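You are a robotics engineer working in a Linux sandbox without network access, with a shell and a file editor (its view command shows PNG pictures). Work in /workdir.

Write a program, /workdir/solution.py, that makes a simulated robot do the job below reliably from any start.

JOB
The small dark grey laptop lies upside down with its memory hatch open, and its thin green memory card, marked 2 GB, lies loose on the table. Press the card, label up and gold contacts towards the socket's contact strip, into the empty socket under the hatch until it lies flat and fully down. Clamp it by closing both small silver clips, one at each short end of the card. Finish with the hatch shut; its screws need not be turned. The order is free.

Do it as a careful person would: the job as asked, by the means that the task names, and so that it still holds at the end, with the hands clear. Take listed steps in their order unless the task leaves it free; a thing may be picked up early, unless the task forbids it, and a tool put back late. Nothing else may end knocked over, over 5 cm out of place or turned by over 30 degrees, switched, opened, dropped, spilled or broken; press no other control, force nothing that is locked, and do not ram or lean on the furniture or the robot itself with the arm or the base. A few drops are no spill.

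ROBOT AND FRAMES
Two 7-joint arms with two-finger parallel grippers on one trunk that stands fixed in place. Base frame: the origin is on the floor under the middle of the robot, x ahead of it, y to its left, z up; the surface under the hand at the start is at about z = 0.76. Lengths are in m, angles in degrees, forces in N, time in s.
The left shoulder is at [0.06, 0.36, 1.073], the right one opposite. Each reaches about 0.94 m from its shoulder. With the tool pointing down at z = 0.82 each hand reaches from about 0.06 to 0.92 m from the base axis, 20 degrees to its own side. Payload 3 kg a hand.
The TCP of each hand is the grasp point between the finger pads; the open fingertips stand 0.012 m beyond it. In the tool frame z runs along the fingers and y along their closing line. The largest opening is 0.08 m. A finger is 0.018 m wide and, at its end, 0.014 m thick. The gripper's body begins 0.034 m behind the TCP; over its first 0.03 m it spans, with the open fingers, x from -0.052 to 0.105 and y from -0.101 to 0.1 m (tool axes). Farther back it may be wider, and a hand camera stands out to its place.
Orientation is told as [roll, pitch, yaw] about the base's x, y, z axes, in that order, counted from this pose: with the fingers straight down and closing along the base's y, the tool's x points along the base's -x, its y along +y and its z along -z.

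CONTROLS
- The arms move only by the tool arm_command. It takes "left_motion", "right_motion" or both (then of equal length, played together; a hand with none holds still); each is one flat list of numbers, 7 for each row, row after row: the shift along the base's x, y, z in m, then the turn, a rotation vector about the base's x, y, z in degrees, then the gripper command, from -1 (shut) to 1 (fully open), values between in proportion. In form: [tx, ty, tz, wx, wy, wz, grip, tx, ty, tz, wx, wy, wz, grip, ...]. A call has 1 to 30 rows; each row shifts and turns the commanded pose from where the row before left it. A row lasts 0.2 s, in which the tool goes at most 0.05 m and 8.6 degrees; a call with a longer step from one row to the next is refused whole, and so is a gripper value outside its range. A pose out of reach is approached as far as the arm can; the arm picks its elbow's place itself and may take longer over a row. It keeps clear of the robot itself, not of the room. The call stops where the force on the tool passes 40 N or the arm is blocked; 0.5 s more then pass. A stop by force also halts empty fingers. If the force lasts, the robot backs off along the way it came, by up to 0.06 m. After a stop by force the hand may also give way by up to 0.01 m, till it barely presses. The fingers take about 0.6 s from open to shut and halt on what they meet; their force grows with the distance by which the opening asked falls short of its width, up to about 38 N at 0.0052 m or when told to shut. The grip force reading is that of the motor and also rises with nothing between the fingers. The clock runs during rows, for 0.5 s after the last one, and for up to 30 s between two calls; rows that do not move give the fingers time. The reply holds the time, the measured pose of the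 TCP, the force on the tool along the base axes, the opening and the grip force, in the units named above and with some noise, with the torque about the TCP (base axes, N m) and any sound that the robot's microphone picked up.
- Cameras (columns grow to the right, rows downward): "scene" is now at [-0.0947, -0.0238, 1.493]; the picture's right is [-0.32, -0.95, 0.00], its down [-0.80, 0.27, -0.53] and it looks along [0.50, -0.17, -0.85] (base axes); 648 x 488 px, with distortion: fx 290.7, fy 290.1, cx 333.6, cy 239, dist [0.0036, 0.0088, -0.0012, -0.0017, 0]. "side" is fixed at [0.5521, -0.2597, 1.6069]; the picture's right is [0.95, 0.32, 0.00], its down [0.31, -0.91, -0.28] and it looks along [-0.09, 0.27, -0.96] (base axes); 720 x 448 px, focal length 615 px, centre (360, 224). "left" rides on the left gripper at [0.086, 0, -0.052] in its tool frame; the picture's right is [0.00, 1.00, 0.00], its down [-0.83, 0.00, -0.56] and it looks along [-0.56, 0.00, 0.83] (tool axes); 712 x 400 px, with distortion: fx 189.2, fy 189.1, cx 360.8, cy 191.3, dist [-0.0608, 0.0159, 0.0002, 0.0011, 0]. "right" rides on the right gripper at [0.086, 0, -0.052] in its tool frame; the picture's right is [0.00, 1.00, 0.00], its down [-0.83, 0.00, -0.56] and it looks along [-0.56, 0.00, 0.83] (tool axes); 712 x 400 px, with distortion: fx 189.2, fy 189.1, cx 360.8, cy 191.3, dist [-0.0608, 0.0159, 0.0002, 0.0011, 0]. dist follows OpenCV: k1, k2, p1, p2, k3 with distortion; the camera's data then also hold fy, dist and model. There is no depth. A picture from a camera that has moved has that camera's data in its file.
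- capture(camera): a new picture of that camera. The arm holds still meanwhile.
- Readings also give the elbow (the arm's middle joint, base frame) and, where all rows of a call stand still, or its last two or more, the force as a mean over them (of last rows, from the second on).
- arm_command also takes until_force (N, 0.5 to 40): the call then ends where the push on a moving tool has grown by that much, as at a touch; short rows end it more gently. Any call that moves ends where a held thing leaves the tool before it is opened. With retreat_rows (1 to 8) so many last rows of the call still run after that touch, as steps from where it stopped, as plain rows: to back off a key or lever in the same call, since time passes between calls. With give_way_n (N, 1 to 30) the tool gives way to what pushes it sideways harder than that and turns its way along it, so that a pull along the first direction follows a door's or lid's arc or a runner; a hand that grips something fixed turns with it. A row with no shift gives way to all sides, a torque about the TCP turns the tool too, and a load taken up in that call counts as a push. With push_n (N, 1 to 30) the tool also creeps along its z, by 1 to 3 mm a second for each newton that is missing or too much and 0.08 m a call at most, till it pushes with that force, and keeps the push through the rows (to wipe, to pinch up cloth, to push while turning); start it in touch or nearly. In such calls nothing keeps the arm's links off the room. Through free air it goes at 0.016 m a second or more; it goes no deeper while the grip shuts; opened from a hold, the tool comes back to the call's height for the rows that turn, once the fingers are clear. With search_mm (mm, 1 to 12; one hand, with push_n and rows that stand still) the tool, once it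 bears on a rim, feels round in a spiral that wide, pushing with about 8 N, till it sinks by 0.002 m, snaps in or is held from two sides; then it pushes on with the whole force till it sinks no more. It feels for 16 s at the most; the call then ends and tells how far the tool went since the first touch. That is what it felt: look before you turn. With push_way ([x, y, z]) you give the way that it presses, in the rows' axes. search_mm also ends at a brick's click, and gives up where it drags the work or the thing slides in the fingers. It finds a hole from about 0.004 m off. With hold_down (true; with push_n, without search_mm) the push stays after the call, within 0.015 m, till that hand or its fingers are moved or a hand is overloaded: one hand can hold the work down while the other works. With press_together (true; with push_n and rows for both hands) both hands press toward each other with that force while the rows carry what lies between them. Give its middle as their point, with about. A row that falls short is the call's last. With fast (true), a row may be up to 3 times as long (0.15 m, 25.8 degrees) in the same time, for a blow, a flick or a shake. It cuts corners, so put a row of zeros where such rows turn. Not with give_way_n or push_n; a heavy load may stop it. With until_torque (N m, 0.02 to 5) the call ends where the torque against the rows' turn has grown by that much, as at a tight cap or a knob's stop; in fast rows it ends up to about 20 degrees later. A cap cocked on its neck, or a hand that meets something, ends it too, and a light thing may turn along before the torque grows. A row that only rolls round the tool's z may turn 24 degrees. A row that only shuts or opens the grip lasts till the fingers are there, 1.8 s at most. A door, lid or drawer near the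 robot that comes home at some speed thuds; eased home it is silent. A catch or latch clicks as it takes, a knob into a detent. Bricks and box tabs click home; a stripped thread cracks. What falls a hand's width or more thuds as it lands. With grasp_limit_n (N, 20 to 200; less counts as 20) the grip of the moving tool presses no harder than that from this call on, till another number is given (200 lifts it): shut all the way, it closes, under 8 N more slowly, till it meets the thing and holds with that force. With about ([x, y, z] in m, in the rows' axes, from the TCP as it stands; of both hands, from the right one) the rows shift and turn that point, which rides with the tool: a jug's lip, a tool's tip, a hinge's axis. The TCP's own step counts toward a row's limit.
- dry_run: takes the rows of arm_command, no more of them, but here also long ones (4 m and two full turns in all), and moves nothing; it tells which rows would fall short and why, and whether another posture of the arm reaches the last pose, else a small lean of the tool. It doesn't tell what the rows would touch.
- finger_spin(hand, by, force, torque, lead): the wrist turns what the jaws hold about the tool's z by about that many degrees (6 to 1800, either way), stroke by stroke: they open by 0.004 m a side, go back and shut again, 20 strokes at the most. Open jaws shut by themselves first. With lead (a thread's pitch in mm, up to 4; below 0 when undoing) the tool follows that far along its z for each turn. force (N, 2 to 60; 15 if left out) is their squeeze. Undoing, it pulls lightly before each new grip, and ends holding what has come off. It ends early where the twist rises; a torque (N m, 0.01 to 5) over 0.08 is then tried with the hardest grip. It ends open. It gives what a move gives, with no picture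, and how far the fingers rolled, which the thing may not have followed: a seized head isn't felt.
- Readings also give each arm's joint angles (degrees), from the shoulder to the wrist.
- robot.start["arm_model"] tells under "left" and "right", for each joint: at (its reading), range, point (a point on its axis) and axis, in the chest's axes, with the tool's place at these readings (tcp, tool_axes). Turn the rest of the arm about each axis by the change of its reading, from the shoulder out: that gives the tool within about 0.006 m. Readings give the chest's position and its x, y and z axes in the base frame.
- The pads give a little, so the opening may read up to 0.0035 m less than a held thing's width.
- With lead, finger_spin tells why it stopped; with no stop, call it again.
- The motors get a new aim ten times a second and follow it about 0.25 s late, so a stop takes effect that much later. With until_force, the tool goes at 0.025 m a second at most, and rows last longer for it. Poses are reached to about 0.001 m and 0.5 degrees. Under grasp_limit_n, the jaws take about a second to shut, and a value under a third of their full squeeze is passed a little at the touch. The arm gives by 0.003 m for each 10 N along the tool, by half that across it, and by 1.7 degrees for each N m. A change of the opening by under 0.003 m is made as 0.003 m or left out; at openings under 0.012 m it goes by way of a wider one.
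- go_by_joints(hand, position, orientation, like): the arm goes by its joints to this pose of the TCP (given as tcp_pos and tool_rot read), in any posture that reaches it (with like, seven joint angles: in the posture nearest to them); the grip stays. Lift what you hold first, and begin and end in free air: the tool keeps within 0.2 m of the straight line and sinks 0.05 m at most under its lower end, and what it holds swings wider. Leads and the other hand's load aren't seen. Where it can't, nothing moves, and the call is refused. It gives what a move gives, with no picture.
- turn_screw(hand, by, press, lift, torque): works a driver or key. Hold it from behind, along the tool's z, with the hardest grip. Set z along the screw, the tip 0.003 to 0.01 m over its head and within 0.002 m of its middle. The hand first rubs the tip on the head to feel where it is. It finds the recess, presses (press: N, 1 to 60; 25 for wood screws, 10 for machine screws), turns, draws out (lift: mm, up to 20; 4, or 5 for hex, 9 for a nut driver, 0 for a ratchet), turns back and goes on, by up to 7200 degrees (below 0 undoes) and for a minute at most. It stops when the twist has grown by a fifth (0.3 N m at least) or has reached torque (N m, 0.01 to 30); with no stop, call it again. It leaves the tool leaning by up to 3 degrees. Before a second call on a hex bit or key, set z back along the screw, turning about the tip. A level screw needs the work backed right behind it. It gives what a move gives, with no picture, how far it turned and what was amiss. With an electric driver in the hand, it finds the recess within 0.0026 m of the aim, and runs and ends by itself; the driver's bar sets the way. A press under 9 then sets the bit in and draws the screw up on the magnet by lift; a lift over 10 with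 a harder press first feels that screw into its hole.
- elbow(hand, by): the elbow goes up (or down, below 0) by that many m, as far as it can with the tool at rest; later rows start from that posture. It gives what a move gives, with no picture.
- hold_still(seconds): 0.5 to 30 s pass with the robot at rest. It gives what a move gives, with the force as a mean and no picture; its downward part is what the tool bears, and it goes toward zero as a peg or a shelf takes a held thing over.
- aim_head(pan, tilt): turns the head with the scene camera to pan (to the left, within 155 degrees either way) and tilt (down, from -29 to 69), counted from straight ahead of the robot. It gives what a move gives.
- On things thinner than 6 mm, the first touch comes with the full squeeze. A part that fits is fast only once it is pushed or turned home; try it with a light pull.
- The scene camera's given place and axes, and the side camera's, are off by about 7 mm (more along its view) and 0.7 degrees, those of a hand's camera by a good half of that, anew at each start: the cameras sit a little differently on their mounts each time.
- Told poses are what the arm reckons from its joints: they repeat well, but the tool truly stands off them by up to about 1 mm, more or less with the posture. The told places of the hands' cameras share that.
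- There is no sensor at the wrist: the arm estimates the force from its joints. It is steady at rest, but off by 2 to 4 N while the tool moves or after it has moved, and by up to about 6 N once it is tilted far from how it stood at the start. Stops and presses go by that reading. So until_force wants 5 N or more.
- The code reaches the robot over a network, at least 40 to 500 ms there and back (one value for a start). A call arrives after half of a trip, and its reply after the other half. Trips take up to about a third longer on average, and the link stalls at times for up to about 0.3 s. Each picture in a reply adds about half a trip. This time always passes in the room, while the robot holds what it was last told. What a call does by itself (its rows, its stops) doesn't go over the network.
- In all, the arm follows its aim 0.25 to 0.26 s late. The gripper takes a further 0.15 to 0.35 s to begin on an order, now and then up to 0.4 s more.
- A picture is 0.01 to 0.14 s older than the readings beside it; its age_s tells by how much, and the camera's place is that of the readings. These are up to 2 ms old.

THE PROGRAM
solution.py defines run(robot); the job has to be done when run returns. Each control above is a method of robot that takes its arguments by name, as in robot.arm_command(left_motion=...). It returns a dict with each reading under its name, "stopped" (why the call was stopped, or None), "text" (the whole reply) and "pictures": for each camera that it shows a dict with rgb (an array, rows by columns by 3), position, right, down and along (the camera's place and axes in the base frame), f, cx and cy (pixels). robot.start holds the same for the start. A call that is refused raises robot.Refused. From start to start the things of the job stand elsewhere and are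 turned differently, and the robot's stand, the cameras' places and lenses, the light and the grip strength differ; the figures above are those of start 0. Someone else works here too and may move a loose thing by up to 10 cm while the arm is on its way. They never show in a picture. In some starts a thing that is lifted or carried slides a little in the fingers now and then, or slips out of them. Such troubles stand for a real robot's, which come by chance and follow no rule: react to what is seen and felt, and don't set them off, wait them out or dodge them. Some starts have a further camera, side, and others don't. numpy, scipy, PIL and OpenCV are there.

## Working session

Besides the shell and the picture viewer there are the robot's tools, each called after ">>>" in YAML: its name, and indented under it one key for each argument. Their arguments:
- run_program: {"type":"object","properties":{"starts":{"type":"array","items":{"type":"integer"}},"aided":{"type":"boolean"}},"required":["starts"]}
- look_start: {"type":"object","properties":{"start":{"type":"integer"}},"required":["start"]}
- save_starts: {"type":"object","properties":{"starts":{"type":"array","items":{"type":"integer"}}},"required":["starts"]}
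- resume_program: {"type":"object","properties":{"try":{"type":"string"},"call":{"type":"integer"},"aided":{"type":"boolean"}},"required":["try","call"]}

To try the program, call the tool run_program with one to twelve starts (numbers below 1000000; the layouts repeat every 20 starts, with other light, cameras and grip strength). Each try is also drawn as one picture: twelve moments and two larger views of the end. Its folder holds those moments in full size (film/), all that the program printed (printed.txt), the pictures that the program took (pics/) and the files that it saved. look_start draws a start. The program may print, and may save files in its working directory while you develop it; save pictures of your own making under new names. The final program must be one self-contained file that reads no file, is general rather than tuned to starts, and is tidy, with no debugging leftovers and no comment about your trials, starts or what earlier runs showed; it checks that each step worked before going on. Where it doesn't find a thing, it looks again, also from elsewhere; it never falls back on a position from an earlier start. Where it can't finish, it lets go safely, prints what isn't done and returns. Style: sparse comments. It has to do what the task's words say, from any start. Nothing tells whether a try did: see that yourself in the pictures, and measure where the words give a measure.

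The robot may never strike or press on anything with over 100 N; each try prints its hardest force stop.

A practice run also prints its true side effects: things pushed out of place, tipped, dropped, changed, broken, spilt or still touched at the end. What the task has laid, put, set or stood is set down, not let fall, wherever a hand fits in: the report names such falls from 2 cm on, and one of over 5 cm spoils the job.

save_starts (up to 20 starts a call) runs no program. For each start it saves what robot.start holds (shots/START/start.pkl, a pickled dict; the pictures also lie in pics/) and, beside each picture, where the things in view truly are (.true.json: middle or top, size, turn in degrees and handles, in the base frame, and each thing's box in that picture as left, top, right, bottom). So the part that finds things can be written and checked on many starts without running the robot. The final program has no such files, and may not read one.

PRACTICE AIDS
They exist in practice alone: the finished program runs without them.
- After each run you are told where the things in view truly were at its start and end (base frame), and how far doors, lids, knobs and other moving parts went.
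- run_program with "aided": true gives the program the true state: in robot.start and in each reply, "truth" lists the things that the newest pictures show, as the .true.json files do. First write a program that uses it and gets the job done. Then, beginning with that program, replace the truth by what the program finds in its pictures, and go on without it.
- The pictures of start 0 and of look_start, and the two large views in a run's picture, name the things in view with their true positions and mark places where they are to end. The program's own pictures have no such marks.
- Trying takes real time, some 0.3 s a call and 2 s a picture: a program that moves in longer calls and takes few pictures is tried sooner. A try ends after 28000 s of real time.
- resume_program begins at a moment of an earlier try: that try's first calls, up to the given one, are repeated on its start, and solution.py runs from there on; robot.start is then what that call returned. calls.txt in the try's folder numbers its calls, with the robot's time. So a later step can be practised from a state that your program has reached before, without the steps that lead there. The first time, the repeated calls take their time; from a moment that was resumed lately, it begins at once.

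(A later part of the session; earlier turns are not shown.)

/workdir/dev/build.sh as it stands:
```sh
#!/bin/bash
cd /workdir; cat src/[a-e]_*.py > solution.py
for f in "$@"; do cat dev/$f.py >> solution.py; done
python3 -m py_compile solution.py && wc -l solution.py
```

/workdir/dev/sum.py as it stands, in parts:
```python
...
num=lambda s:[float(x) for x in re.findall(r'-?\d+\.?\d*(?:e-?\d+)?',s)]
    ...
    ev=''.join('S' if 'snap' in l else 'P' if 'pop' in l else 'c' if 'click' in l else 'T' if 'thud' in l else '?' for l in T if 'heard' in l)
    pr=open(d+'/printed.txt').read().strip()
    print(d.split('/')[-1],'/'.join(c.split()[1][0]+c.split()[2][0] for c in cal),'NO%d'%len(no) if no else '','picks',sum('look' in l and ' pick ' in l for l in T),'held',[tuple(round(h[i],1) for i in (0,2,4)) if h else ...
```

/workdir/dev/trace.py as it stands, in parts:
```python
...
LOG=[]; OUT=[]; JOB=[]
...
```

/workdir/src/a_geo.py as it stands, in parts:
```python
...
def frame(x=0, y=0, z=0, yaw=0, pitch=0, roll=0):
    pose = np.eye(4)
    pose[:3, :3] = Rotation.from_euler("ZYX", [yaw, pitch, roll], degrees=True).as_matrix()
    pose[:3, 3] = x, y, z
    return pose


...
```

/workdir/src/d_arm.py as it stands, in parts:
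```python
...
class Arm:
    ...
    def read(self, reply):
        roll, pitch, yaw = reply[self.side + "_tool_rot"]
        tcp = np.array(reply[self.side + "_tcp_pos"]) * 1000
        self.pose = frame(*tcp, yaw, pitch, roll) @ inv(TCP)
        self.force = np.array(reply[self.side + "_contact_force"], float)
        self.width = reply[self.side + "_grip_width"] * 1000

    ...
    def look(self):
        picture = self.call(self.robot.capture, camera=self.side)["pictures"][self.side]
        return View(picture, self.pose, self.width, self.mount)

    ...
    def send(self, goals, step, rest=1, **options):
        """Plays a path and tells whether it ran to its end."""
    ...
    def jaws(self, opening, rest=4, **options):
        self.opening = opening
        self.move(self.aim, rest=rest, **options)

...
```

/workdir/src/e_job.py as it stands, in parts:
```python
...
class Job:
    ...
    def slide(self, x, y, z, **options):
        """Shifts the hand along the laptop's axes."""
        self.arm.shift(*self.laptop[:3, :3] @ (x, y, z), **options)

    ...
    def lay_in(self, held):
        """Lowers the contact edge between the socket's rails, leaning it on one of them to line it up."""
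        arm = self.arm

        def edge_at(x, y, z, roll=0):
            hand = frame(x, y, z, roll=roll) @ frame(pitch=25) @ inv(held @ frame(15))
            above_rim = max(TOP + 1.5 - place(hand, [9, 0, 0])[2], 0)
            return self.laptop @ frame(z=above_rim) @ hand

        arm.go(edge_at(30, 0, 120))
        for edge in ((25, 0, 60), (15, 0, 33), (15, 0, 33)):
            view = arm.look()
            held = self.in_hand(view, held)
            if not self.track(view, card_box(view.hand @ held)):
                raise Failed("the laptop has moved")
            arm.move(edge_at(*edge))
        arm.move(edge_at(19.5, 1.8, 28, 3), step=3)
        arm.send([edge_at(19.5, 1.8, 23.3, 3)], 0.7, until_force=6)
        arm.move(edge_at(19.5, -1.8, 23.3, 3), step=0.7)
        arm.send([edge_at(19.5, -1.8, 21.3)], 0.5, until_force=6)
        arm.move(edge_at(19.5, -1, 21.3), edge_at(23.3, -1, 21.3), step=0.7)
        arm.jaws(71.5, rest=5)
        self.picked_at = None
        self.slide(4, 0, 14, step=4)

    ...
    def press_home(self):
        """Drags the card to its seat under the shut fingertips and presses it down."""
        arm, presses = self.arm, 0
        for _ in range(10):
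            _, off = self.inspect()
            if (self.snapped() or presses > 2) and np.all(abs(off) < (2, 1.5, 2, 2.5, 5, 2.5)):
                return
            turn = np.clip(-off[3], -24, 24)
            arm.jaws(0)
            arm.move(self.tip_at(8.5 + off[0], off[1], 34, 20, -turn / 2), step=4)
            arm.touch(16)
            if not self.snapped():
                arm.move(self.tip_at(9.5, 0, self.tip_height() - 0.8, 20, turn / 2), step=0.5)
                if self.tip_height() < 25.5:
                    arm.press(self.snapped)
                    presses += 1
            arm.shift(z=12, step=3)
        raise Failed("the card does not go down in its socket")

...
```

```bash
cd /workdir && cat > dev/x1.py <<'EOF'


def run(robot):
    job=Job(robot); arm=job.arm=job.left; L=job.laptop=frame(569.8,98.2,760.05,-0.15); arm.mount=frame(-2.6,1.51,2.65,-0.06,-0.2,0.12)
    arm.opening=0
    try:
        v=arm.look()
        for i in range(4):
            arm.send([frame(x=0.7)@arm.aim],0.7,1)
            v=arm.look()
        arm.jaws(71.5, rest=5); arm.look()
        job.slide(4, 0, 14, step=4)
        job.press_home()
    finally:
        pickle.dump(LOG,open('log.pkl','wb')); print('\n'.join(' '.join(s.split())[:330] for s in OUT if 'fit laptop' not in s and 'search' not in s))
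EOF
dev/build.sh trace x1; grep -h "calibrate " runs/030_start116/verbose.txt | tail -1
```

```text
766 solution.py
   calibrate True left mount [-2.6   1.51  2.65 -0.06 -0.2   0.12] L [569.82  99.89 760.05  -0.04   0.     0.  ]
```

>>> resume_program:
  try: "030_start116"
  call: 64
  aided: true

```text
start 116: the program ran to its end; ended at 140 s after 20 calls; force stops 0; side effects: none; picture: runs/031_start116/film.png
truly, at the start (base frame, m): small laptop middle [0.57, 0.1, 0.773], turned 90.0 degrees; memory hatch middle [0.525, 0.1, 0.825], turned to 118.2 degrees (shut 0.0, open 120.0); kitchen scale middle [0.47, 0.38, 0.769], turned -90.0 degrees; kitchen scale tare button middle [0.384, 0.325, 0.779], slid to -0.0 (shut 0.0, open 0.002); drinking glass middle [0.68, 0.56, 0.815], turned 90.0 degrees; pliers middle [0.797, -0.017, 0.768], turned 100.0 degrees; memory module middle [0.41, 0.15, 0.762], turned 90.0 degrees; water beaker middle [0.81, 0.57, 0.825], turned 90.0 degrees; microfibre cloth middle [0.899, 0.301, 0.763], its own corners [[1.076, 0.144, 0.763], [1.055, 0.467, 0.764], [0.732, 0.452, 0.763], [0.753, 0.13, 0.765]], 100% lying open
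truly, at the end (base frame, m): small laptop middle [0.57, 0.098, 0.773], turned 90.0 degrees; left memory clip middle [0.572, 0.059, 0.782], turned to 65.0 degrees (shut 0.0, open 65.0); right memory clip middle [0.572, 0.138, 0.782], turned to 65.0 degrees (shut 0.0, open 65.0); memory hatch middle [0.525, 0.099, 0.825], turned to 118.7 degrees (shut 0.0, open 120.0); memory module middle [0.58, 0.098, 0.782], turned 89.0 degrees; right hatch screw middle [0.509, 0.139, 0.85], turned to 0.0 degrees (shut 0.0, open 1440.0); left hatch screw middle [0.509, 0.059, 0.85], turned to 0.0 degrees (shut 0.0, open 1440.0); pliers middle [0.797, -0.017, 0.768], turned 100.0 degrees; kitchen scale tare button middle [0.384, 0.325, 0.779], slid to -0.0 (shut 0.0, open 0.002); kitchen scale middle [0.47, 0.38, 0.769], turned -90.0 degrees; microfibre cloth middle [0.899, 0.301, 0.763], its own corners [[1.076, 0.144, 0.763], [1.055, 0.467, 0.764], [0.732, 0.452, 0.763], [0.753, 0.13, 0.765]], 100% lying open; spray bottle middle [0.98, -0.1, 0.895], turned 120.0 degrees
truly, parts that move: memory hatch turns from 0 (shut) to 120 (open) degrees: 118.2 at the start, 118.2 to 118.7 on the way, 118.7 at the end; kitchen scale tare button slides from 0 (shut) to 2 (open) mm: -0 at the start, -0 to -0 on the way, -0 at the end; left memory clip turns from 0 (shut) to 65 (open) degrees: 65 at the start, 65 to 65 on the way, 65 at the end; right memory clip turns from 0 (shut) to 65 (open) degrees: 65 at the start, 65 to 65 on the way, 65 at the end; left hatch screw turns from 0 (shut) to 1440 (open) degrees: 0 at the start, 0 to 0 on the way, 0 at the end; right hatch screw turns from 0 (shut) to 1440 (open) degrees: 0 at the start, 0 to 0 on the way, 0 at the end
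t0 | left clip 65.0 | right clip 65.0 | hatch 118.4 | module [0.58, 0.098, 0.79] y90.0 t27
t110.6 run [ 2.77 -0.19 31.95 0.35 26.9 0.1 ] F [-0.2 -0.5 1.8] w66.8
look 1 run [ 2.77 -0.19 31.95 0.35 26.9 0.1 ] w66.8 small laptop [0.57, 0.098, 0.773] y90.0 t0 | left clip 65.0 | right clip 65.0 | hatch 118.4 | module [0.58, 0.098, 0.79] y90.0 t27
t112.5 run [ 3.77 -0.19 31.85 0.35 26.9 0.1 ] F [-0.7 -0.9 1.7] w66.8
look 2 run [ 3.77 -0.19 31.85 0.35 26.9 0.1 ] w66.8 small laptop [0.57, 0.098, 0.773] y90.0 t0 | left clip 65.0 | right clip 65.0 | hatch 118.4 | module [0.581, 0.098, 0.79] y90.0 t27
t114.2 run [ 4.15 -0.18 31.86 0.25 27. 0.1 ] F [-2.9 -0.4 2. ] w66.8
look 3 run [ 4.15 -0.18 31.86 0.25 27. 0.1 ] w66.8 small laptop [0.57, 0.098, 0.773] y90.0 t0 | left clip 65.0 | right clip 65.0 | hatch 118.4 | module [0.582, 0.098, 0.79] y90.0 t27
t116.1 run [ 4.45 -0.09 31.86 0.35 27. 0.1 ] F [-3.4 -0.5 2.2] w66.8
look 4 run [ 4.45 -0.09 31.86 0.35 27. 0.1 ] w66.8 small laptop [0.57, 0.098, 0.773] y90.0 t0 | left clip 65.0 | right clip 65.0 | hatch 118.5 | module [0.582, 0.099, 0.79] y90.0 t27
t118.9 run [ 5.55 0.22 31.76 0.35 27. 0.1 ] F [ 0. -0.6 1.4] w71.8
look 5 run [ 5.55 0.22 31.76 0.35 27. 0.1 ] w71.8 small laptop [0.57, 0.098, 0.773] y90.0 t0 | left clip 65.0 | right clip 65.0 | hatch 118.6 | module [0.58, 0.099, 0.782] y89.0 t0
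t121.2 slide [ 9.35 0.03 45.66 0.35 27. 0.1 ] F [ 0.2 -0.7 2.1] w71.8
t123.2 inspect [ 4.82 -0.17 47.77 0.25 19.9 0.1 ] F [ 0.4 -1.5 1.9] w79.8
look 6 inspect [ 4.82 -0.17 47.77 0.25 19.9 0.1 ] w79.8 small laptop [0.57, 0.098, 0.773] y90.0 t0 | left clip 65.0 | right clip 65.0 | hatch 118.6 | module [0.58, 0.099, 0.782] y89.0 t0
fit card share 0.95 n80 [ 9.98 0.17 20.52 -0.51 -1.45 0.5 ]
inspect [-0.71 0.38 0.22 -0.52 -1.45 0.5 ]
t128.9 press_home [ 4.01 -0.07 47.67 0.25 20. 0.1 ] F [ 0.5 -1.5 1.9] w0.0
t130.7 press_home [-0.89 0.45 36.77 -0.15 20. 0.1 ] F [ 0.9 -0.4 2.4] w0.0
t136.2 press_home [-0.49 0.45 27.27 -0.15 20. 0.1 ] F [ 0.3 -1.5 3.4] w0.0 heard: snap | stopped in row 24 (left hand): touch
t138.1 press_home [-0.67 0.35 39.07 -0.15 19.9 0.1 ] F [ 2.1 -0.3 0.6] w0.0
t139.8 inspect [ 5.33 0.44 48.37 0.25 19.9 0.1 ] F [-0.2 -0.7 2. ] w79.8
look 7 inspect [ 5.33 0.44 48.37 0.25 19.9 0.1 ] w79.8 small laptop [0.57, 0.098, 0.773] y90.0 t0 | left clip 65.0 | right clip 65.0 | hatch 118.7 | module [0.58, 0.098, 0.782] y89.0 t0
fit card share 0.95 n83 [ 9.92 0.32 20.31 -0.45 -0.21 -0.22]
inspect [-0.34 0.17 0.01 -0.61 -0.21 -0.22]
```

```bash
cd /workdir && python3 - <<'EOF'
import re
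p='src/e_job.py'; s=open(p).read()
s=s.replace("edge_at(23.3, -1, 21.3)","edge_at(24.8, -1, 21.3)").replace("(2, 1.5, 2, 2.5, 5, 2.5)","(2, 1.5, 2, 2.5, 6, 2.5)")
open(p,'w').write(s)
p='dev/sum.py'; s=open(p).read()
s=s.replace("    pr=open(","    pk=[tuple(round(v) for v in num(l.split('[')[1].split(']')[0])[:2]) for l in T if 'look' in l and ' pick ' in l]\n    pr=open(")
s=s.replace("'picks',sum('look' in l and ' pick ' in l for l in T)","'picks',pk")
open(p,'w').write(s)
EOF
dev/build.sh trace
```

```text
751 solution.py
```

>>> run_program:
  starts: [300,301,302,303,304,305,306,307,308,309,310,311]

```text
start 300: the program ran to its end; ended at 206 s after 102 calls; force stops 0; side effects: none; picture: runs/032_start300/film.png
truly, at the start (base frame, m): small laptop middle [0.57, -0.05, 0.773], turned 90.0 degrees; memory hatch middle [0.525, -0.05, 0.825], turned to 118.2 degrees (shut 0.0, open 120.0); kitchen scale middle [0.47, 0.23, 0.769], turned -90.0 degrees; kitchen scale tare button middle [0.384, 0.175, 0.779], slid to -0.0 (shut 0.0, open 0.002); drinking glass middle [0.68, 0.41, 0.815], turned 90.0 degrees; memory module middle [0.41, 0.0, 0.762], turned 90.0 degrees; water beaker middle [0.81, 0.42, 0.825], turned 90.0 degrees; microfibre cloth middle [0.899, 0.151, 0.763], its own corners [[1.076, -0.006, 0.763], [1.055, 0.317, 0.764], [0.732, 0.302, 0.763], [0.753, -0.02, 0.765]], 100% lying open; pliers middle [0.797, -0.167, 0.768], turned 100.0 degrees; spray bottle trigger middle [0.998, -0.281, 0.985], turned to -0.0 degrees (shut 0.0, open 20.0)
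truly, at the end (base frame, m): small laptop middle [0.57, -0.05, 0.773], turned 90.0 degrees; memory hatch middle [0.588, -0.05, 0.788], turned to 1.1 degrees (shut 0.0, open 120.0); memory module middle [0.58, -0.05, 0.782], turned 90.0 degrees; kitchen scale tare button middle [0.384, 0.175, 0.779], slid to -0.0 (shut 0.0, open 0.002); kitchen scale middle [0.47, 0.23, 0.769], turned -90.0 degrees; drinking glass middle [0.68, 0.41, 0.815], turned 90.0 degrees; pliers middle [0.797, -0.167, 0.768], turned 100.0 degrees; parts bin middle [0.65, 0.63, 0.797], turned 160.0 degrees
truly, parts that move: memory hatch turns from 0 (shut) to 120 (open) degrees: 118.2 at the start, 1.1 to 118.8 on the way, 1.1 at the end; kitchen scale tare button slides from 0 (shut) to 2 (open) mm: -0 at the start, -0 to -0 on the way, -0 at the end; spray bottle trigger turns from 0 (shut) to 20 (open) degrees: -0 at the start, -0 to -0 on the way, -0 at the end; left memory clip turns from 0 (shut) to 65 (open) degrees: 65 at the start, -0 to 65 on the way, -0 at the end; right memory clip turns from 0 (shut) to 65 (open) degrees: 65 at the start, -0 to 65 on the way, -0 at the end; left hatch screw turns from 0 (shut) to 1440 (open) degrees: -0 at the start, -0 to -0 on the way, 0 at the end; right hatch screw turns from 0 (shut) to 1440 (open) degrees: -0 at the start, -0 to -0 on the way, 0 at the end

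start 301: the program ran to its end; ended at 190 s after 104 calls; force stops 0; side effects: none; picture: runs/032_start301/film.png
truly, at the start (base frame, m): small laptop middle [0.47, 0.05, 0.773], turned 90.0 degrees; left memory clip middle [0.472, 0.011, 0.782], turned to 65.0 degrees (shut 0.0, open 65.0); right memory clip middle [0.472, 0.09, 0.782], turned to 65.0 degrees (shut 0.0, open 65.0); memory hatch middle [0.425, 0.05, 0.825], turned to 118.2 degrees (shut 0.0, open 120.0); spray bottle trigger middle [0.898, -0.181, 0.985], turned to -0.0 degrees (shut 0.0, open 20.0); drinking glass middle [0.58, 0.51, 0.815], turned 90.0 degrees; pliers middle [0.697, -0.067, 0.768], turned 100.0 degrees; water beaker middle [0.71, 0.52, 0.825], turned 90.0 degrees; spray bottle middle [0.88, -0.15, 0.895], turned 120.0 degrees; microfibre cloth middle [0.799, 0.251, 0.763], its own corners [[0.976, 0.094, 0.763], [0.955, 0.417, 0.764], [0.632, 0.402, 0.763], [0.653, 0.08, 0.765]], 100% lying open; kitchen scale middle [0.37, 0.33, 0.769], turned -90.0 degrees; kitchen scale tare button middle [0.284, 0.275, 0.779], slid to -0.0 (shut 0.0, open 0.002)
truly, at the end (base frame, m): small laptop middle [0.471, 0.049, 0.773], turned 90.0 degrees; memory hatch middle [0.489, 0.049, 0.788], turned to 1.1 degrees (shut 0.0, open 120.0); left hatch screw middle [0.519, 0.009, 0.791], turned to 0.0 degrees (shut 0.0, open 1440.0); right hatch screw middle [0.518, 0.089, 0.791], turned to 0.0 degrees (shut 0.0, open 1440.0); memory module middle [0.481, 0.049, 0.782], turned 90.0 degrees; pliers middle [0.697, -0.067, 0.768], turned 100.0 degrees; spray bottle trigger middle [0.898, -0.181, 0.985], turned to -0.0 degrees (shut 0.0, open 20.0); spray bottle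 middle [0.88, -0.15, 0.895], turned 120.0 degrees; microfibre cloth middle [0.799, 0.251, 0.763], its own corners [[0.976, 0.094, 0.763], [0.955, 0.417, 0.764], [0.632, 0.402, 0.763], [0.653, 0.08, 0.765]], 100% lying open
truly, parts that move: left memory clip turns from 0 (shut) to 65 (open) degrees: 65 at the start, -0 to 65 on the way, -0 at the end; right memory clip turns from 0 (shut) to 65 (open) degrees: 65 at the start, 0 to 65 on the way, 0 at the end; memory hatch turns from 0 (shut) to 120 (open) degrees: 118.2 at the start, 1.1 to 118.9 on the way, 1.1 at the end; spray bottle trigger turns from 0 (shut) to 20 (open) degrees: -0 at the start, -0 to -0 on the way, -0 at the end; kitchen scale tare button slides from 0 (shut) to 2 (open) mm: -0 at the start, -0 to -0 on the way, -0 at the end; left hatch screw turns from 0 (shut) to 1440 (open) degrees: -0 at the start, -0 to -0 on the way, 0 at the end; right hatch screw turns from 0 (shut) to 1440 (open) degrees: -0 at the start, -0 to -0 on the way, 0 at the end

start 302: the program ran to its end; ended at 179 s after 102 calls; force stops 0; side effects: none; picture: runs/032_start302/film.png
truly, at the start (base frame, m): small laptop middle [0.57, 0.0, 0.773], turned 90.0 degrees; memory hatch middle [0.525, 0.0, 0.825], turned to 118.2 degrees (shut 0.0, open 120.0); kitchen scale middle [0.47, 0.28, 0.769], turned -90.0 degrees; kitchen scale tare button middle [0.384, 0.225, 0.779], slid to -0.0 (shut 0.0, open 0.002); drinking glass middle [0.68, 0.46, 0.815], turned 90.0 degrees; water beaker middle [0.81, 0.47, 0.825], turned 90.0 degrees; memory module middle [0.41, 0.05, 0.762], turned 90.0 degrees; pliers middle [0.797, -0.118, 0.768], turned 100.0 degrees
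truly, at the end (base frame, m): small laptop middle [0.57, -0.001, 0.773], turned 90.0 degrees; memory hatch middle [0.588, -0.001, 0.788], turned to 1.1 degrees (shut 0.0, open 120.0); memory module middle [0.58, -0.001, 0.782], turned 89.0 degrees; kitchen scale tare button middle [0.384, 0.225, 0.779], slid to -0.0 (shut 0.0, open 0.002); kitchen scale middle [0.47, 0.28, 0.769], turned -90.0 degrees; drinking glass middle [0.68, 0.46, 0.815], turned 90.0 degrees; pliers middle [0.797, -0.118, 0.768], turned 100.0 degrees
truly, parts that move: memory hatch turns from 0 (shut) to 120 (open) degrees: 118.2 at the start, 1.1 to 119.1 on the way, 1.1 at the end; kitchen scale tare button slides from 0 (shut) to 2 (open) mm: -0 at the start, -0 to -0 on the way, -0 at the end; left memory clip turns from 0 (shut) to 65 (open) degrees: 65 at the start, -0 to 65 on the way, -0 at the end; right memory clip turns from 0 (shut) to 65 (open) degrees: 65 at the start, -0 to 65 on the way, -0 at the end; left hatch screw turns from 0 (shut) to 1440 (open) degrees: -0 at the start, -0 to -0 on the way, -0 at the end; spray bottle trigger turns from 0 (shut) to 20 (open) degrees: -0 at the start, -0 to -0 on the way, -0 at the end; right hatch screw turns from 0 (shut) to 1440 (open) degrees: -0 at the start, -0 to -0 on the way, 0 at the end

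start 303: the program ran to its end; ended at 174 s after 104 calls; force stops 0; side effects: none; picture: runs/032_start303/film.png
truly, at the start (base frame, m): small laptop middle [0.62, 0.0, 0.773], turned 90.0 degrees; right memory clip middle [0.622, 0.04, 0.782], turned to 65.0 degrees (shut 0.0, open 65.0); memory hatch middle [0.575, 0.0, 0.825], turned to 118.2 degrees (shut 0.0, open 120.0); kitchen scale middle [0.52, 0.28, 0.769], turned -90.0 degrees; kitchen scale tare button middle [0.434, 0.225, 0.779], slid to -0.0 (shut 0.0, open 0.002); memory module middle [0.46, 0.05, 0.762], turned 90.0 degrees; drinking glass middle [0.73, 0.46, 0.815], turned 90.0 degrees; pliers middle [0.847, -0.118, 0.768], turned 100.0 degrees; water beaker middle [0.86, 0.47, 0.825], turned 90.0 degrees
truly, at the end (base frame, m): small laptop middle [0.623, -0.001, 0.773], turned 90.0 degrees; right memory clip middle [0.625, 0.034, 0.784], turned to -0.0 degrees (shut 0.0, open 65.0); memory hatch middle [0.641, -0.001, 0.788], turned to 1.1 degrees (shut 0.0, open 120.0); memory module middle [0.633, -0.001, 0.782], turned 90.0 degrees; kitchen scale tare button middle [0.434, 0.225, 0.779], slid to -0.0 (shut 0.0, open 0.002); kitchen scale middle [0.52, 0.28, 0.769], turned -90.0 degrees; drinking glass middle [0.73, 0.46, 0.815], turned 90.0 degrees; pliers middle [0.847, -0.118, 0.768], turned 100.0 degrees
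truly, parts that move: right memory clip turns from 0 (shut) to 65 (open) degrees: 65 at the start, -0 to 65 on the way, -0 at the end; memory hatch turns from 0 (shut) to 120 (open) degrees: 118.2 at the start, 1.1 to 119.4 on the way, 1.1 at the end; kitchen scale tare button slides from 0 (shut) to 2 (open) mm: -0 at the start, -0 to -0 on the way, -0 at the end; left memory clip turns from 0 (shut) to 65 (open) degrees: 65 at the start, -0 to 65 on the way, -0 at the end; left hatch screw turns from 0 (shut) to 1440 (open) degrees: -0 at the start, -0 to -0 on the way, 0 at the end; right hatch screw turns from 0 (shut) to 1440 (open) degrees: -0 at the start, -0 to -0 on the way, 0 at the end

start 304: the program ran to its end; ended at 202 s after 104 calls; force stops 0; side effects: none; picture: runs/032_start304/film.png
truly, at the start (base frame, m): small laptop middle [0.47, 0.05, 0.773], turned 90.0 degrees; left memory clip middle [0.472, 0.01, 0.782], turned to 65.0 degrees (shut 0.0, open 65.0); right memory clip middle [0.472, 0.09, 0.782], turned to 65.0 degrees (shut 0.0, open 65.0); memory hatch middle [0.425, 0.05, 0.825], turned to 118.2 degrees (shut 0.0, open 120.0); drinking glass middle [0.58, 0.51, 0.815], turned 90.0 degrees; pliers middle [0.697, -0.068, 0.768], turned 100.0 degrees; water beaker middle [0.71, 0.52, 0.825], turned 90.0 degrees; kitchen scale middle [0.37, 0.33, 0.769], turned -90.0 degrees; microfibre cloth middle [0.799, 0.251, 0.763], its own corners [[0.976, 0.093, 0.763], [0.955, 0.416, 0.764], [0.633, 0.402, 0.763], [0.653, 0.08, 0.765]], 100% lying open; spray bottle middle [0.88, -0.15, 0.895], turned 120.0 degrees; kitchen scale tare button middle [0.284, 0.275, 0.779], slid to -0.0 (shut 0.0, open 0.002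); memory module middle [0.31, 0.1, 0.762], turned 90.0 degrees
truly, at the end (base frame, m): small laptop middle [0.474, 0.049, 0.773], turned 90.0 degrees; memory hatch middle [0.491, 0.049, 0.788], turned to 1.1 degrees (shut 0.0, open 120.0); left hatch screw middle [0.521, 0.009, 0.791], turned to 0.0 degrees (shut 0.0, open 1440.0); right hatch screw middle [0.52, 0.089, 0.791], turned to 0.0 degrees (shut 0.0, open 1440.0); memory module middle [0.484, 0.049, 0.782], turned 91.0 degrees; pliers middle [0.697, -0.068, 0.768], turned 100.0 degrees; spray bottle trigger middle [0.898, -0.182, 0.985], turned to -0.0 degrees (shut 0.0, open 20.0); spray bottle middle [0.88, -0.15, 0.895], turned 120.0 degrees; microfibre cloth middle [0.799, 0.251, 0.763], its own corners [[0.976, 0.093, 0.763], [0.955, 0.416, 0.764], [0.633, 0.402, 0.763], [0.653, 0.08, 0.765]], 100% lying open
truly, parts that move: left memory clip turns from 0 (shut) to 65 (open) degrees: 65 at the start, 0 to 65 on the way, 0 at the end; right memory clip turns from 0 (shut) to 65 (open) degrees: 65 at the start, -0 to 65 on the way, -0 at the end; memory hatch turns from 0 (shut) to 120 (open) degrees: 118.2 at the start, 1.1 to 119.2 on the way, 1.1 at the end; kitchen scale tare button slides from 0 (shut) to 2 (open) mm: -0 at the start, -0 to -0 on the way, -0 at the end; right hatch screw turns from 0 (shut) to 1440 (open) degrees: -0 at the start, -0 to -0 on the way, 0 at the end; left hatch screw turns from 0 (shut) to 1440 (open) degrees: -0 at the start, -0 to -0 on the way, 0 at the end; spray bottle trigger turns from 0 (shut) to 20 (open) degrees: -0 at the start, -0 to -0 on the way, -0 at the end

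start 305: the program ran to its end; ended at 182 s after 106 calls; force stops 0; side effects: none; picture: runs/032_start305/film.png
truly, at the start (base frame, m): small laptop middle [0.57, -0.05, 0.773], turned 90.0 degrees; memory hatch middle [0.525, -0.05, 0.825], turned to 118.2 degrees (shut 0.0, open 120.0); drinking glass middle [0.68, 0.41, 0.815], turned 90.0 degrees; kitchen scale middle [0.47, 0.23, 0.769], turned -90.0 degrees; water beaker middle [0.81, 0.42, 0.825], turned 90.0 degrees; kitchen scale tare button middle [0.384, 0.175, 0.779], slid to -0.0 (shut 0.0, open 0.002); memory module middle [0.41, 0.0, 0.762], turned 90.0 degrees; pliers middle [0.797, -0.167, 0.768], turned 100.0 degrees; microfibre cloth middle [0.899, 0.151, 0.763], its own corners [[1.076, -0.006, 0.763], [1.055, 0.317, 0.764], [0.732, 0.302, 0.763], [0.753, -0.02, 0.765]], 100% lying open
truly, at the end (base frame, m): small laptop middle [0.576, -0.05, 0.773], turned 90.0 degrees; memory hatch middle [0.593, -0.05, 0.788], turned to 1.1 degrees (shut 0.0, open 120.0); memory module middle [0.586, -0.05, 0.782], turned 90.0 degrees; kitchen scale tare button middle [0.384, 0.175, 0.779], slid to -0.0 (shut 0.0, open 0.002); kitchen scale middle [0.47, 0.23, 0.769], turned -90.0 degrees; drinking glass middle [0.68, 0.41, 0.815], turned 90.0 degrees; pliers middle [0.797, -0.167, 0.768], turned 100.0 degrees; parts bin middle [0.65, 0.63, 0.797], turned 160.0 degrees
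truly, parts that move: memory hatch turns from 0 (shut) to 120 (open) degrees: 118.2 at the start, 1.1 to 119.6 on the way, 1.1 at the end; kitchen scale tare button slides from 0 (shut) to 2 (open) mm: -0 at the start, -0 to -0 on the way, -0 at the end; left memory clip turns from 0 (shut) to 65 (open) degrees: 65 at the start, -0 to 65 on the way, -0 at the end; right memory clip turns from 0 (shut) to 65 (open) degrees: 65 at the start, -0 to 65 on the way, -0 at the end; left hatch screw turns from 0 (shut) to 1440 (open) degrees: -0 at the start, -0 to -0 on the way, 0 at the end; spray bottle trigger turns from 0 (shut) to 20 (open) degrees: -0 at the start, -0 to -0 on the way, -0 at the end; right hatch screw turns from 0 (shut) to 1440 (open) degrees: -0 at the start, -0 to -0 on the way, 0 at the end

start 306: the program ran to its end; ended at 205 s after 101 calls; force stops 0; side effects: none; picture: runs/032_start306/film.png
truly, at the start (base frame, m): small laptop middle [0.52, -0.1, 0.773], turned 90.0 degrees; memory hatch middle [0.475, -0.1, 0.825], turned to 118.2 degrees (shut 0.0, open 120.0); kitchen scale middle [0.42, 0.18, 0.769], turned -90.0 degrees; drinking glass middle [0.63, 0.36, 0.815], turned 90.0 degrees; kitchen scale tare button middle [0.334, 0.125, 0.779], slid to -0.0 (shut 0.0, open 0.002); water beaker middle [0.76, 0.37, 0.825], turned 90.0 degrees; pliers middle [0.747, -0.217, 0.768], turned 100.0 degrees; microfibre cloth middle [0.849, 0.101, 0.763], its own corners [[1.026, -0.056, 0.763], [1.005, 0.267, 0.764], [0.682, 0.252, 0.763], [0.703, -0.07, 0.765]], 100% lying open; memory module middle [0.36, -0.05, 0.762], turned 90.0 degrees
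truly, at the end (base frame, m): small laptop middle [0.522, -0.101, 0.773], turned 90.0 degrees; memory hatch middle [0.54, -0.101, 0.788], turned to 1.1 degrees (shut 0.0, open 120.0); memory module middle [0.532, -0.101, 0.782], turned 90.0 degrees; kitchen scale middle [0.42, 0.18, 0.769], turned -90.0 degrees; kitchen scale tare button middle [0.334, 0.125, 0.779], slid to -0.0 (shut 0.0, open 0.002); drinking glass middle [0.63, 0.36, 0.815], turned 90.0 degrees; parts bin middle [0.6, 0.58, 0.797], turned 160.0 degrees; pliers middle [0.747, -0.217, 0.768], turned 100.0 degrees; microfibre cloth middle [0.849, 0.101, 0.763], its own corners [[1.026, -0.056, 0.763], [1.005, 0.267, 0.764], [0.682, 0.252, 0.763], [0.703, -0.07, 0.765]], 100% lying open; water beaker middle [0.76, 0.37, 0.825], turned 90.0 degrees
truly, parts that move: memory hatch turns from 0 (shut) to 120 (open) degrees: 118.2 at the start, 1.1 to 119.1 on the way, 1.1 at the end; kitchen scale tare button slides from 0 (shut) to 2 (open) mm: -0 at the start, -0 to -0 on the way, -0 at the end; left memory clip turns from 0 (shut) to 65 (open) degrees: 65 at the start, 0 to 65 on the way, 0 at the end; right memory clip turns from 0 (shut) to 65 (open) degrees: 65 at the start, -0 to 65 on the way, -0 at the end; left hatch screw turns from 0 (shut) to 1440 (open) degrees: -0 at the start, -0 to -0 on the way, 0 at the end; spray bottle trigger turns from 0 (shut) to 20 (open) degrees: -0 at the start, -0 to -0 on the way, -0 at the end; right hatch screw turns from 0 (shut) to 1440 (open) degrees: 0 at the start, 0 to 0 on the way, 0 at the end

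start 307: the program ran to its end; ended at 201 s after 105 calls; force stops 0; side effects: none; picture: runs/032_start307/film.png
truly, at the start (base frame, m): small laptop middle [0.47, 0.05, 0.773], turned 90.0 degrees; left memory clip middle [0.472, 0.011, 0.782], turned to 65.0 degrees (shut 0.0, open 65.0); right memory clip middle [0.472, 0.09, 0.782], turned to 65.0 degrees (shut 0.0, open 65.0); memory hatch middle [0.425, 0.05, 0.825], turned to 118.2 degrees (shut 0.0, open 120.0); drinking glass middle [0.58, 0.51, 0.815], turned 90.0 degrees; kitchen scale middle [0.37, 0.33, 0.769], turned -90.0 degrees; water beaker middle [0.71, 0.52, 0.825], turned 90.0 degrees; kitchen scale tare button middle [0.284, 0.275, 0.779], slid to -0.0 (shut 0.0, open 0.002); microfibre cloth middle [0.799, 0.251, 0.763], its own corners [[0.976, 0.094, 0.763], [0.955, 0.417, 0.764], [0.632, 0.402, 0.763], [0.653, 0.08, 0.765]], 100% lying open; pliers middle [0.697, -0.067, 0.768], turned 100.0 degrees; memory module middle [0.31, 0.1, 0.762], turned 90.0 degrees; spray bottle trigger middle [0.898, -0.181, 0.985], turned to -0.0 degrees (shut 0.0, open 20.0); spray bottle middle [0.88, -0.15, 0.895], turned 120.0 degrees
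truly, at the end (base frame, m): small laptop middle [0.47, 0.049, 0.773], turned 90.0 degrees; memory hatch middle [0.488, 0.049, 0.788], turned to 1.1 degrees (shut 0.0, open 120.0); left hatch screw middle [0.517, 0.009, 0.791], turned to 0.0 degrees (shut 0.0, open 1440.0); right hatch screw middle [0.517, 0.089, 0.791], turned to 0.0 degrees (shut 0.0, open 1440.0); memory module middle [0.48, 0.049, 0.782], turned 90.0 degrees; pliers middle [0.697, -0.067, 0.768], turned 100.0 degrees; spray bottle trigger middle [0.898, -0.181, 0.985], turned to -0.0 degrees (shut 0.0, open 20.0); spray bottle middle [0.88, -0.15, 0.895], turned 120.0 degrees; microfibre cloth middle [0.799, 0.251, 0.763], its own corners [[0.976, 0.094, 0.763], [0.955, 0.417, 0.764], [0.632, 0.402, 0.763], [0.653, 0.08, 0.765]], 100% lying open
truly, parts that move: left memory clip turns from 0 (shut) to 65 (open) degrees: 65 at the start, -0 to 65 on the way, -0 at the end; right memory clip turns from 0 (shut) to 65 (open) degrees: 65 at the start, -0 to 65 on the way, -0 at the end; memory hatch turns from 0 (shut) to 120 (open) degrees: 118.2 at the start, 1.1 to 119.1 on the way, 1.1 at the end; kitchen scale tare button slides from 0 (shut) to 2 (open) mm: -0 at the start, -0 to -0 on the way, -0 at the end; spray bottle trigger turns from 0 (shut) to 20 (open) degrees: -0 at the start, -0 to -0 on the way, -0 at the end; left hatch screw turns from 0 (shut) to 1440 (open) degrees: -0 at the start, -0 to -0 on the way, 0 at the end; right hatch screw turns from 0 (shut) to 1440 (open) degrees: -0 at the start, -0 to -0 on the way, 0 at the end

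start 308: the program ran to its end; ended at 209 s after 104 calls; force stops 0; side effects: none; picture: runs/032_start308/film.png
truly, at the start (base frame, m): small laptop middle [0.52, 0.05, 0.773], turned 90.0 degrees; memory hatch middle [0.475, 0.05, 0.825], turned to 118.2 degrees (shut 0.0, open 120.0); kitchen scale middle [0.42, 0.33, 0.769], turned -90.0 degrees; drinking glass middle [0.63, 0.51, 0.815], turned 90.0 degrees; kitchen scale tare button middle [0.334, 0.275, 0.779], slid to -0.0 (shut 0.0, open 0.002); pliers middle [0.747, -0.067, 0.768], turned 100.0 degrees; spray bottle trigger middle [0.948, -0.181, 0.985], turned to -0.0 degrees (shut 0.0, open 20.0); water beaker middle [0.76, 0.52, 0.825], turned 90.0 degrees; spray bottle middle [0.93, -0.15, 0.895], turned 120.0 degrees; memory module middle [0.36, 0.1, 0.762], turned 90.0 degrees; microfibre cloth middle [0.849, 0.251, 0.763], its own corners [[1.026, 0.094, 0.763], [1.005, 0.417, 0.764], [0.682, 0.402, 0.763], [0.703, 0.08, 0.765]], 100% lying open
truly, at the end (base frame, m): small laptop middle [0.521, 0.049, 0.773], turned 90.0 degrees; memory hatch middle [0.539, 0.049, 0.788], turned to 1.1 degrees (shut 0.0, open 120.0); left hatch screw middle [0.568, 0.009, 0.791], turned to 0.0 degrees (shut 0.0, open 1440.0); memory module middle [0.531, 0.049, 0.782], turned 90.0 degrees; right hatch screw middle [0.568, 0.089, 0.791], turned to 0.0 degrees (shut 0.0, open 1440.0); pliers middle [0.747, -0.067, 0.768], turned 100.0 degrees; kitchen scale tare button middle [0.334, 0.275, 0.779], slid to -0.0 (shut 0.0, open 0.002); kitchen scale middle [0.42, 0.33, 0.769], turned -90.0 degrees; spray bottle trigger middle [0.948, -0.181, 0.985], turned to -0.0 degrees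 (shut 0.0, open 20.0); spray bottle middle [0.93, -0.15, 0.895], turned 120.0 degrees
truly, parts that move: memory hatch turns from 0 (shut) to 120 (open) degrees: 118.2 at the start, 1.1 to 118.9 on the way, 1.1 at the end; kitchen scale tare button slides from 0 (shut) to 2 (open) mm: -0 at the start, -0 to -0 on the way, -0 at the end; spray bottle trigger turns from 0 (shut) to 20 (open) degrees: -0 at the start, -0 to -0 on the way, -0 at the end; left memory clip turns from 0 (shut) to 65 (open) degrees: 65 at the start, -0 to 65 on the way, -0 at the end; right memory clip turns from 0 (shut) to 65 (open) degrees: 65 at the start, -0 to 65 on the way, 0 at the end; left hatch screw turns from 0 (shut) to 1440 (open) degrees: -0 at the start, -0 to -0 on the way, 0 at the end; right hatch screw turns from 0 (shut) to 1440 (open) degrees: -0 at the start, -0 to -0 on the way, 0 at the end

start 309: the program ran to its end; ended at 225 s after 105 calls; force stops 0; side effects: none; picture: runs/032_start309/film.png
truly, at the start (base frame, m): small laptop middle [0.57, 0.05, 0.773], turned 90.0 degrees; memory hatch middle [0.525, 0.05, 0.825], turned to 118.2 degrees (shut 0.0, open 120.0); kitchen scale middle [0.47, 0.33, 0.769], turned -90.0 degrees; kitchen scale tare button middle [0.384, 0.275, 0.779], slid to -0.0 (shut 0.0, open 0.002); drinking glass middle [0.68, 0.51, 0.815], turned 90.0 degrees; memory module middle [0.41, 0.1, 0.762], turned 90.0 degrees; spray bottle trigger middle [0.998, -0.181, 0.985], turned to -0.0 degrees (shut 0.0, open 20.0); pliers middle [0.797, -0.067, 0.768], turned 100.0 degrees; water beaker middle [0.81, 0.52, 0.825], turned 90.0 degrees; spray bottle middle [0.98, -0.15, 0.895], turned 120.0 degrees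; microfibre cloth middle [0.899, 0.251, 0.763], its own corners [[1.076, 0.094, 0.763], [1.055, 0.417, 0.764], [0.732, 0.402, 0.763], [0.753, 0.08, 0.765]], 100% lying open
truly, at the end (base frame, m): small laptop middle [0.571, 0.048, 0.773], turned 90.0 degrees; memory hatch middle [0.588, 0.048, 0.788], turned to 1.1 degrees (shut 0.0, open 120.0); left hatch screw middle [0.618, 0.008, 0.791], turned to 0.0 degrees (shut 0.0, open 1440.0); memory module middle [0.581, 0.048, 0.782], turned 90.0 degrees; right hatch screw middle [0.618, 0.088, 0.791], turned to 0.0 degrees (shut 0.0, open 1440.0); pliers middle [0.797, -0.067, 0.768], turned 100.0 degrees; kitchen scale tare button middle [0.384, 0.275, 0.779], slid to -0.0 (shut 0.0, open 0.002); kitchen scale middle [0.47, 0.33, 0.769], turned -90.0 degrees
truly, parts that move: memory hatch turns from 0 (shut) to 120 (open) degrees: 118.2 at the start, 1.1 to 119.2 on the way, 1.1 at the end; kitchen scale tare button slides from 0 (shut) to 2 (open) mm: -0 at the start, -0 to -0 on the way, -0 at the end; spray bottle trigger turns from 0 (shut) to 20 (open) degrees: -0 at the start, -0 to -0 on the way, -0 at the end; left memory clip turns from 0 (shut) to 65 (open) degrees: 65 at the start, -0 to 65 on the way, -0 at the end; right memory clip turns from 0 (shut) to 65 (open) degrees: 65 at the start, -0 to 65 on the way, -0 at the end; left hatch screw turns from 0 (shut) to 1440 (open) degrees: -0 at the start, -0 to -0 on the way, 0 at the end; right hatch screw turns from 0 (shut) to 1440 (open) degrees: -0 at the start, -0 to -0 on the way, 0 at the end

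start 310: the program ran to its end; ended at 190 s after 105 calls; force stops 0; side effects: none; picture: runs/032_start310/film.png
truly, at the start (base frame, m): small laptop middle [0.57, 0.05, 0.773], turned 90.0 degrees; memory hatch middle [0.525, 0.05, 0.825], turned to 118.2 degrees (shut 0.0, open 120.0); kitchen scale tare button middle [0.384, 0.275, 0.779], slid to -0.0 (shut 0.0, open 0.002); kitchen scale middle [0.47, 0.33, 0.769], turned -90.0 degrees; memory module middle [0.41, 0.1, 0.762], turned 90.0 degrees; pliers middle [0.797, -0.067, 0.768], turned 100.0 degrees; drinking glass middle [0.68, 0.51, 0.815], turned 90.0 degrees
truly, at the end (base frame, m): small laptop middle [0.57, 0.048, 0.773], turned 90.0 degrees; memory hatch middle [0.588, 0.048, 0.788], turned to 1.1 degrees (shut 0.0, open 120.0); left hatch screw middle [0.617, 0.008, 0.791], turned to 0.0 degrees (shut 0.0, open 1440.0); memory module middle [0.58, 0.048, 0.782], turned 89.0 degrees; right hatch screw middle [0.617, 0.088, 0.791], turned to 0.0 degrees (shut 0.0, open 1440.0); pliers middle [0.797, -0.067, 0.768], turned 100.0 degrees; kitchen scale tare button middle [0.384, 0.275, 0.779], slid to -0.0 (shut 0.0, open 0.002); kitchen scale middle [0.47, 0.33, 0.769], turned -90.0 degrees
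truly, parts that move: memory hatch turns from 0 (shut) to 120 (open) degrees: 118.2 at the start, 1.1 to 118.8 on the way, 1.1 at the end; kitchen scale tare button slides from 0 (shut) to 2 (open) mm: -0 at the start, -0 to -0 on the way, -0 at the end; left memory clip turns from 0 (shut) to 65 (open) degrees: 65 at the start, -0 to 65 on the way, -0 at the end; right memory clip turns from 0 (shut) to 65 (open) degrees: 65 at the start, -0 to 65 on the way, -0 at the end; left hatch screw turns from 0 (shut) to 1440 (open) degrees: -0 at the start, -0 to -0 on the way, 0 at the end; spray bottle trigger turns from 0 (shut) to 20 (open) degrees: -0 at the start, -0 to -0 on the way, -0 at the end; right hatch screw turns from 0 (shut) to 1440 (open) degrees: -0 at the start, -0 to -0 on the way, 0 at the end

start 311: the program ran to its end; ended at 173 s after 101 calls; force stops 0; side effects: none; picture: runs/032_start311/film.png
truly, at the start (base frame, m): small laptop middle [0.47, -0.05, 0.773], turned 90.0 degrees; memory hatch middle [0.425, -0.05, 0.825], turned to 118.2 degrees (shut 0.0, open 120.0); kitchen scale middle [0.37, 0.23, 0.769], turned -90.0 degrees; drinking glass middle [0.58, 0.41, 0.815], turned 90.0 degrees; pliers middle [0.697, -0.167, 0.768], turned 100.0 degrees; kitchen scale tare button middle [0.284, 0.175, 0.779], slid to -0.0 (shut 0.0, open 0.002); water beaker middle [0.71, 0.42, 0.825], turned 90.0 degrees; memory module middle [0.31, 0.0, 0.762], turned 90.0 degrees; microfibre cloth middle [0.799, 0.151, 0.763], its own corners [[0.976, -0.006, 0.763], [0.955, 0.317, 0.764], [0.632, 0.302, 0.763], [0.653, -0.02, 0.765]], 100% lying open
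truly, at the end (base frame, m): small laptop middle [0.472, -0.05, 0.773], turned 90.0 degrees; memory hatch middle [0.489, -0.05, 0.788], turned to 1.1 degrees (shut 0.0, open 120.0); memory module middle [0.482, -0.05, 0.782], turned 89.0 degrees; drinking glass middle [0.58, 0.41, 0.815], turned 90.0 degrees; pliers middle [0.697, -0.167, 0.768], turned 100.0 degrees; kitchen scale middle [0.37, 0.23, 0.769], turned -90.0 degrees; parts bin middle [0.55, 0.63, 0.797], turned 160.0 degrees; microfibre cloth middle [0.799, 0.151, 0.763], its own corners [[0.976, -0.006, 0.763], [0.955, 0.317, 0.764], [0.632, 0.302, 0.763], [0.653, -0.02, 0.765]], 100% lying open; water beaker middle [0.71, 0.42, 0.825], turned 90.0 degrees; kitchen scale tare button middle [0.284, 0.175, 0.779], slid to -0.0 (shut 0.0, open 0.002)
truly, parts that move: memory hatch turns from 0 (shut) to 120 (open) degrees: 118.2 at the start, 1.1 to 119 on the way, 1.1 at the end; kitchen scale tare button slides from 0 (shut) to 2 (open) mm: -0 at the start, -0 to -0 on the way, -0 at the end; left memory clip turns from 0 (shut) to 65 (open) degrees: 65 at the start, -0 to 65 on the way, -0 at the end; right memory clip turns from 0 (shut) to 65 (open) degrees: 65 at the start, -0 to 65 on the way, -0 at the end; left hatch screw turns from 0 (shut) to 1440 (open) degrees: -0 at the start, -0 to -0 on the way, 0 at the end; spray bottle trigger turns from 0 (shut) to 20 (open) degrees: -0 at the start, -0 to -0 on the way, -0 at the end; right hatch screw turns from 0 (shut) to 1440 (open) degrees: -0 at the start, -0 to -0 on the way, 0 at the end
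```

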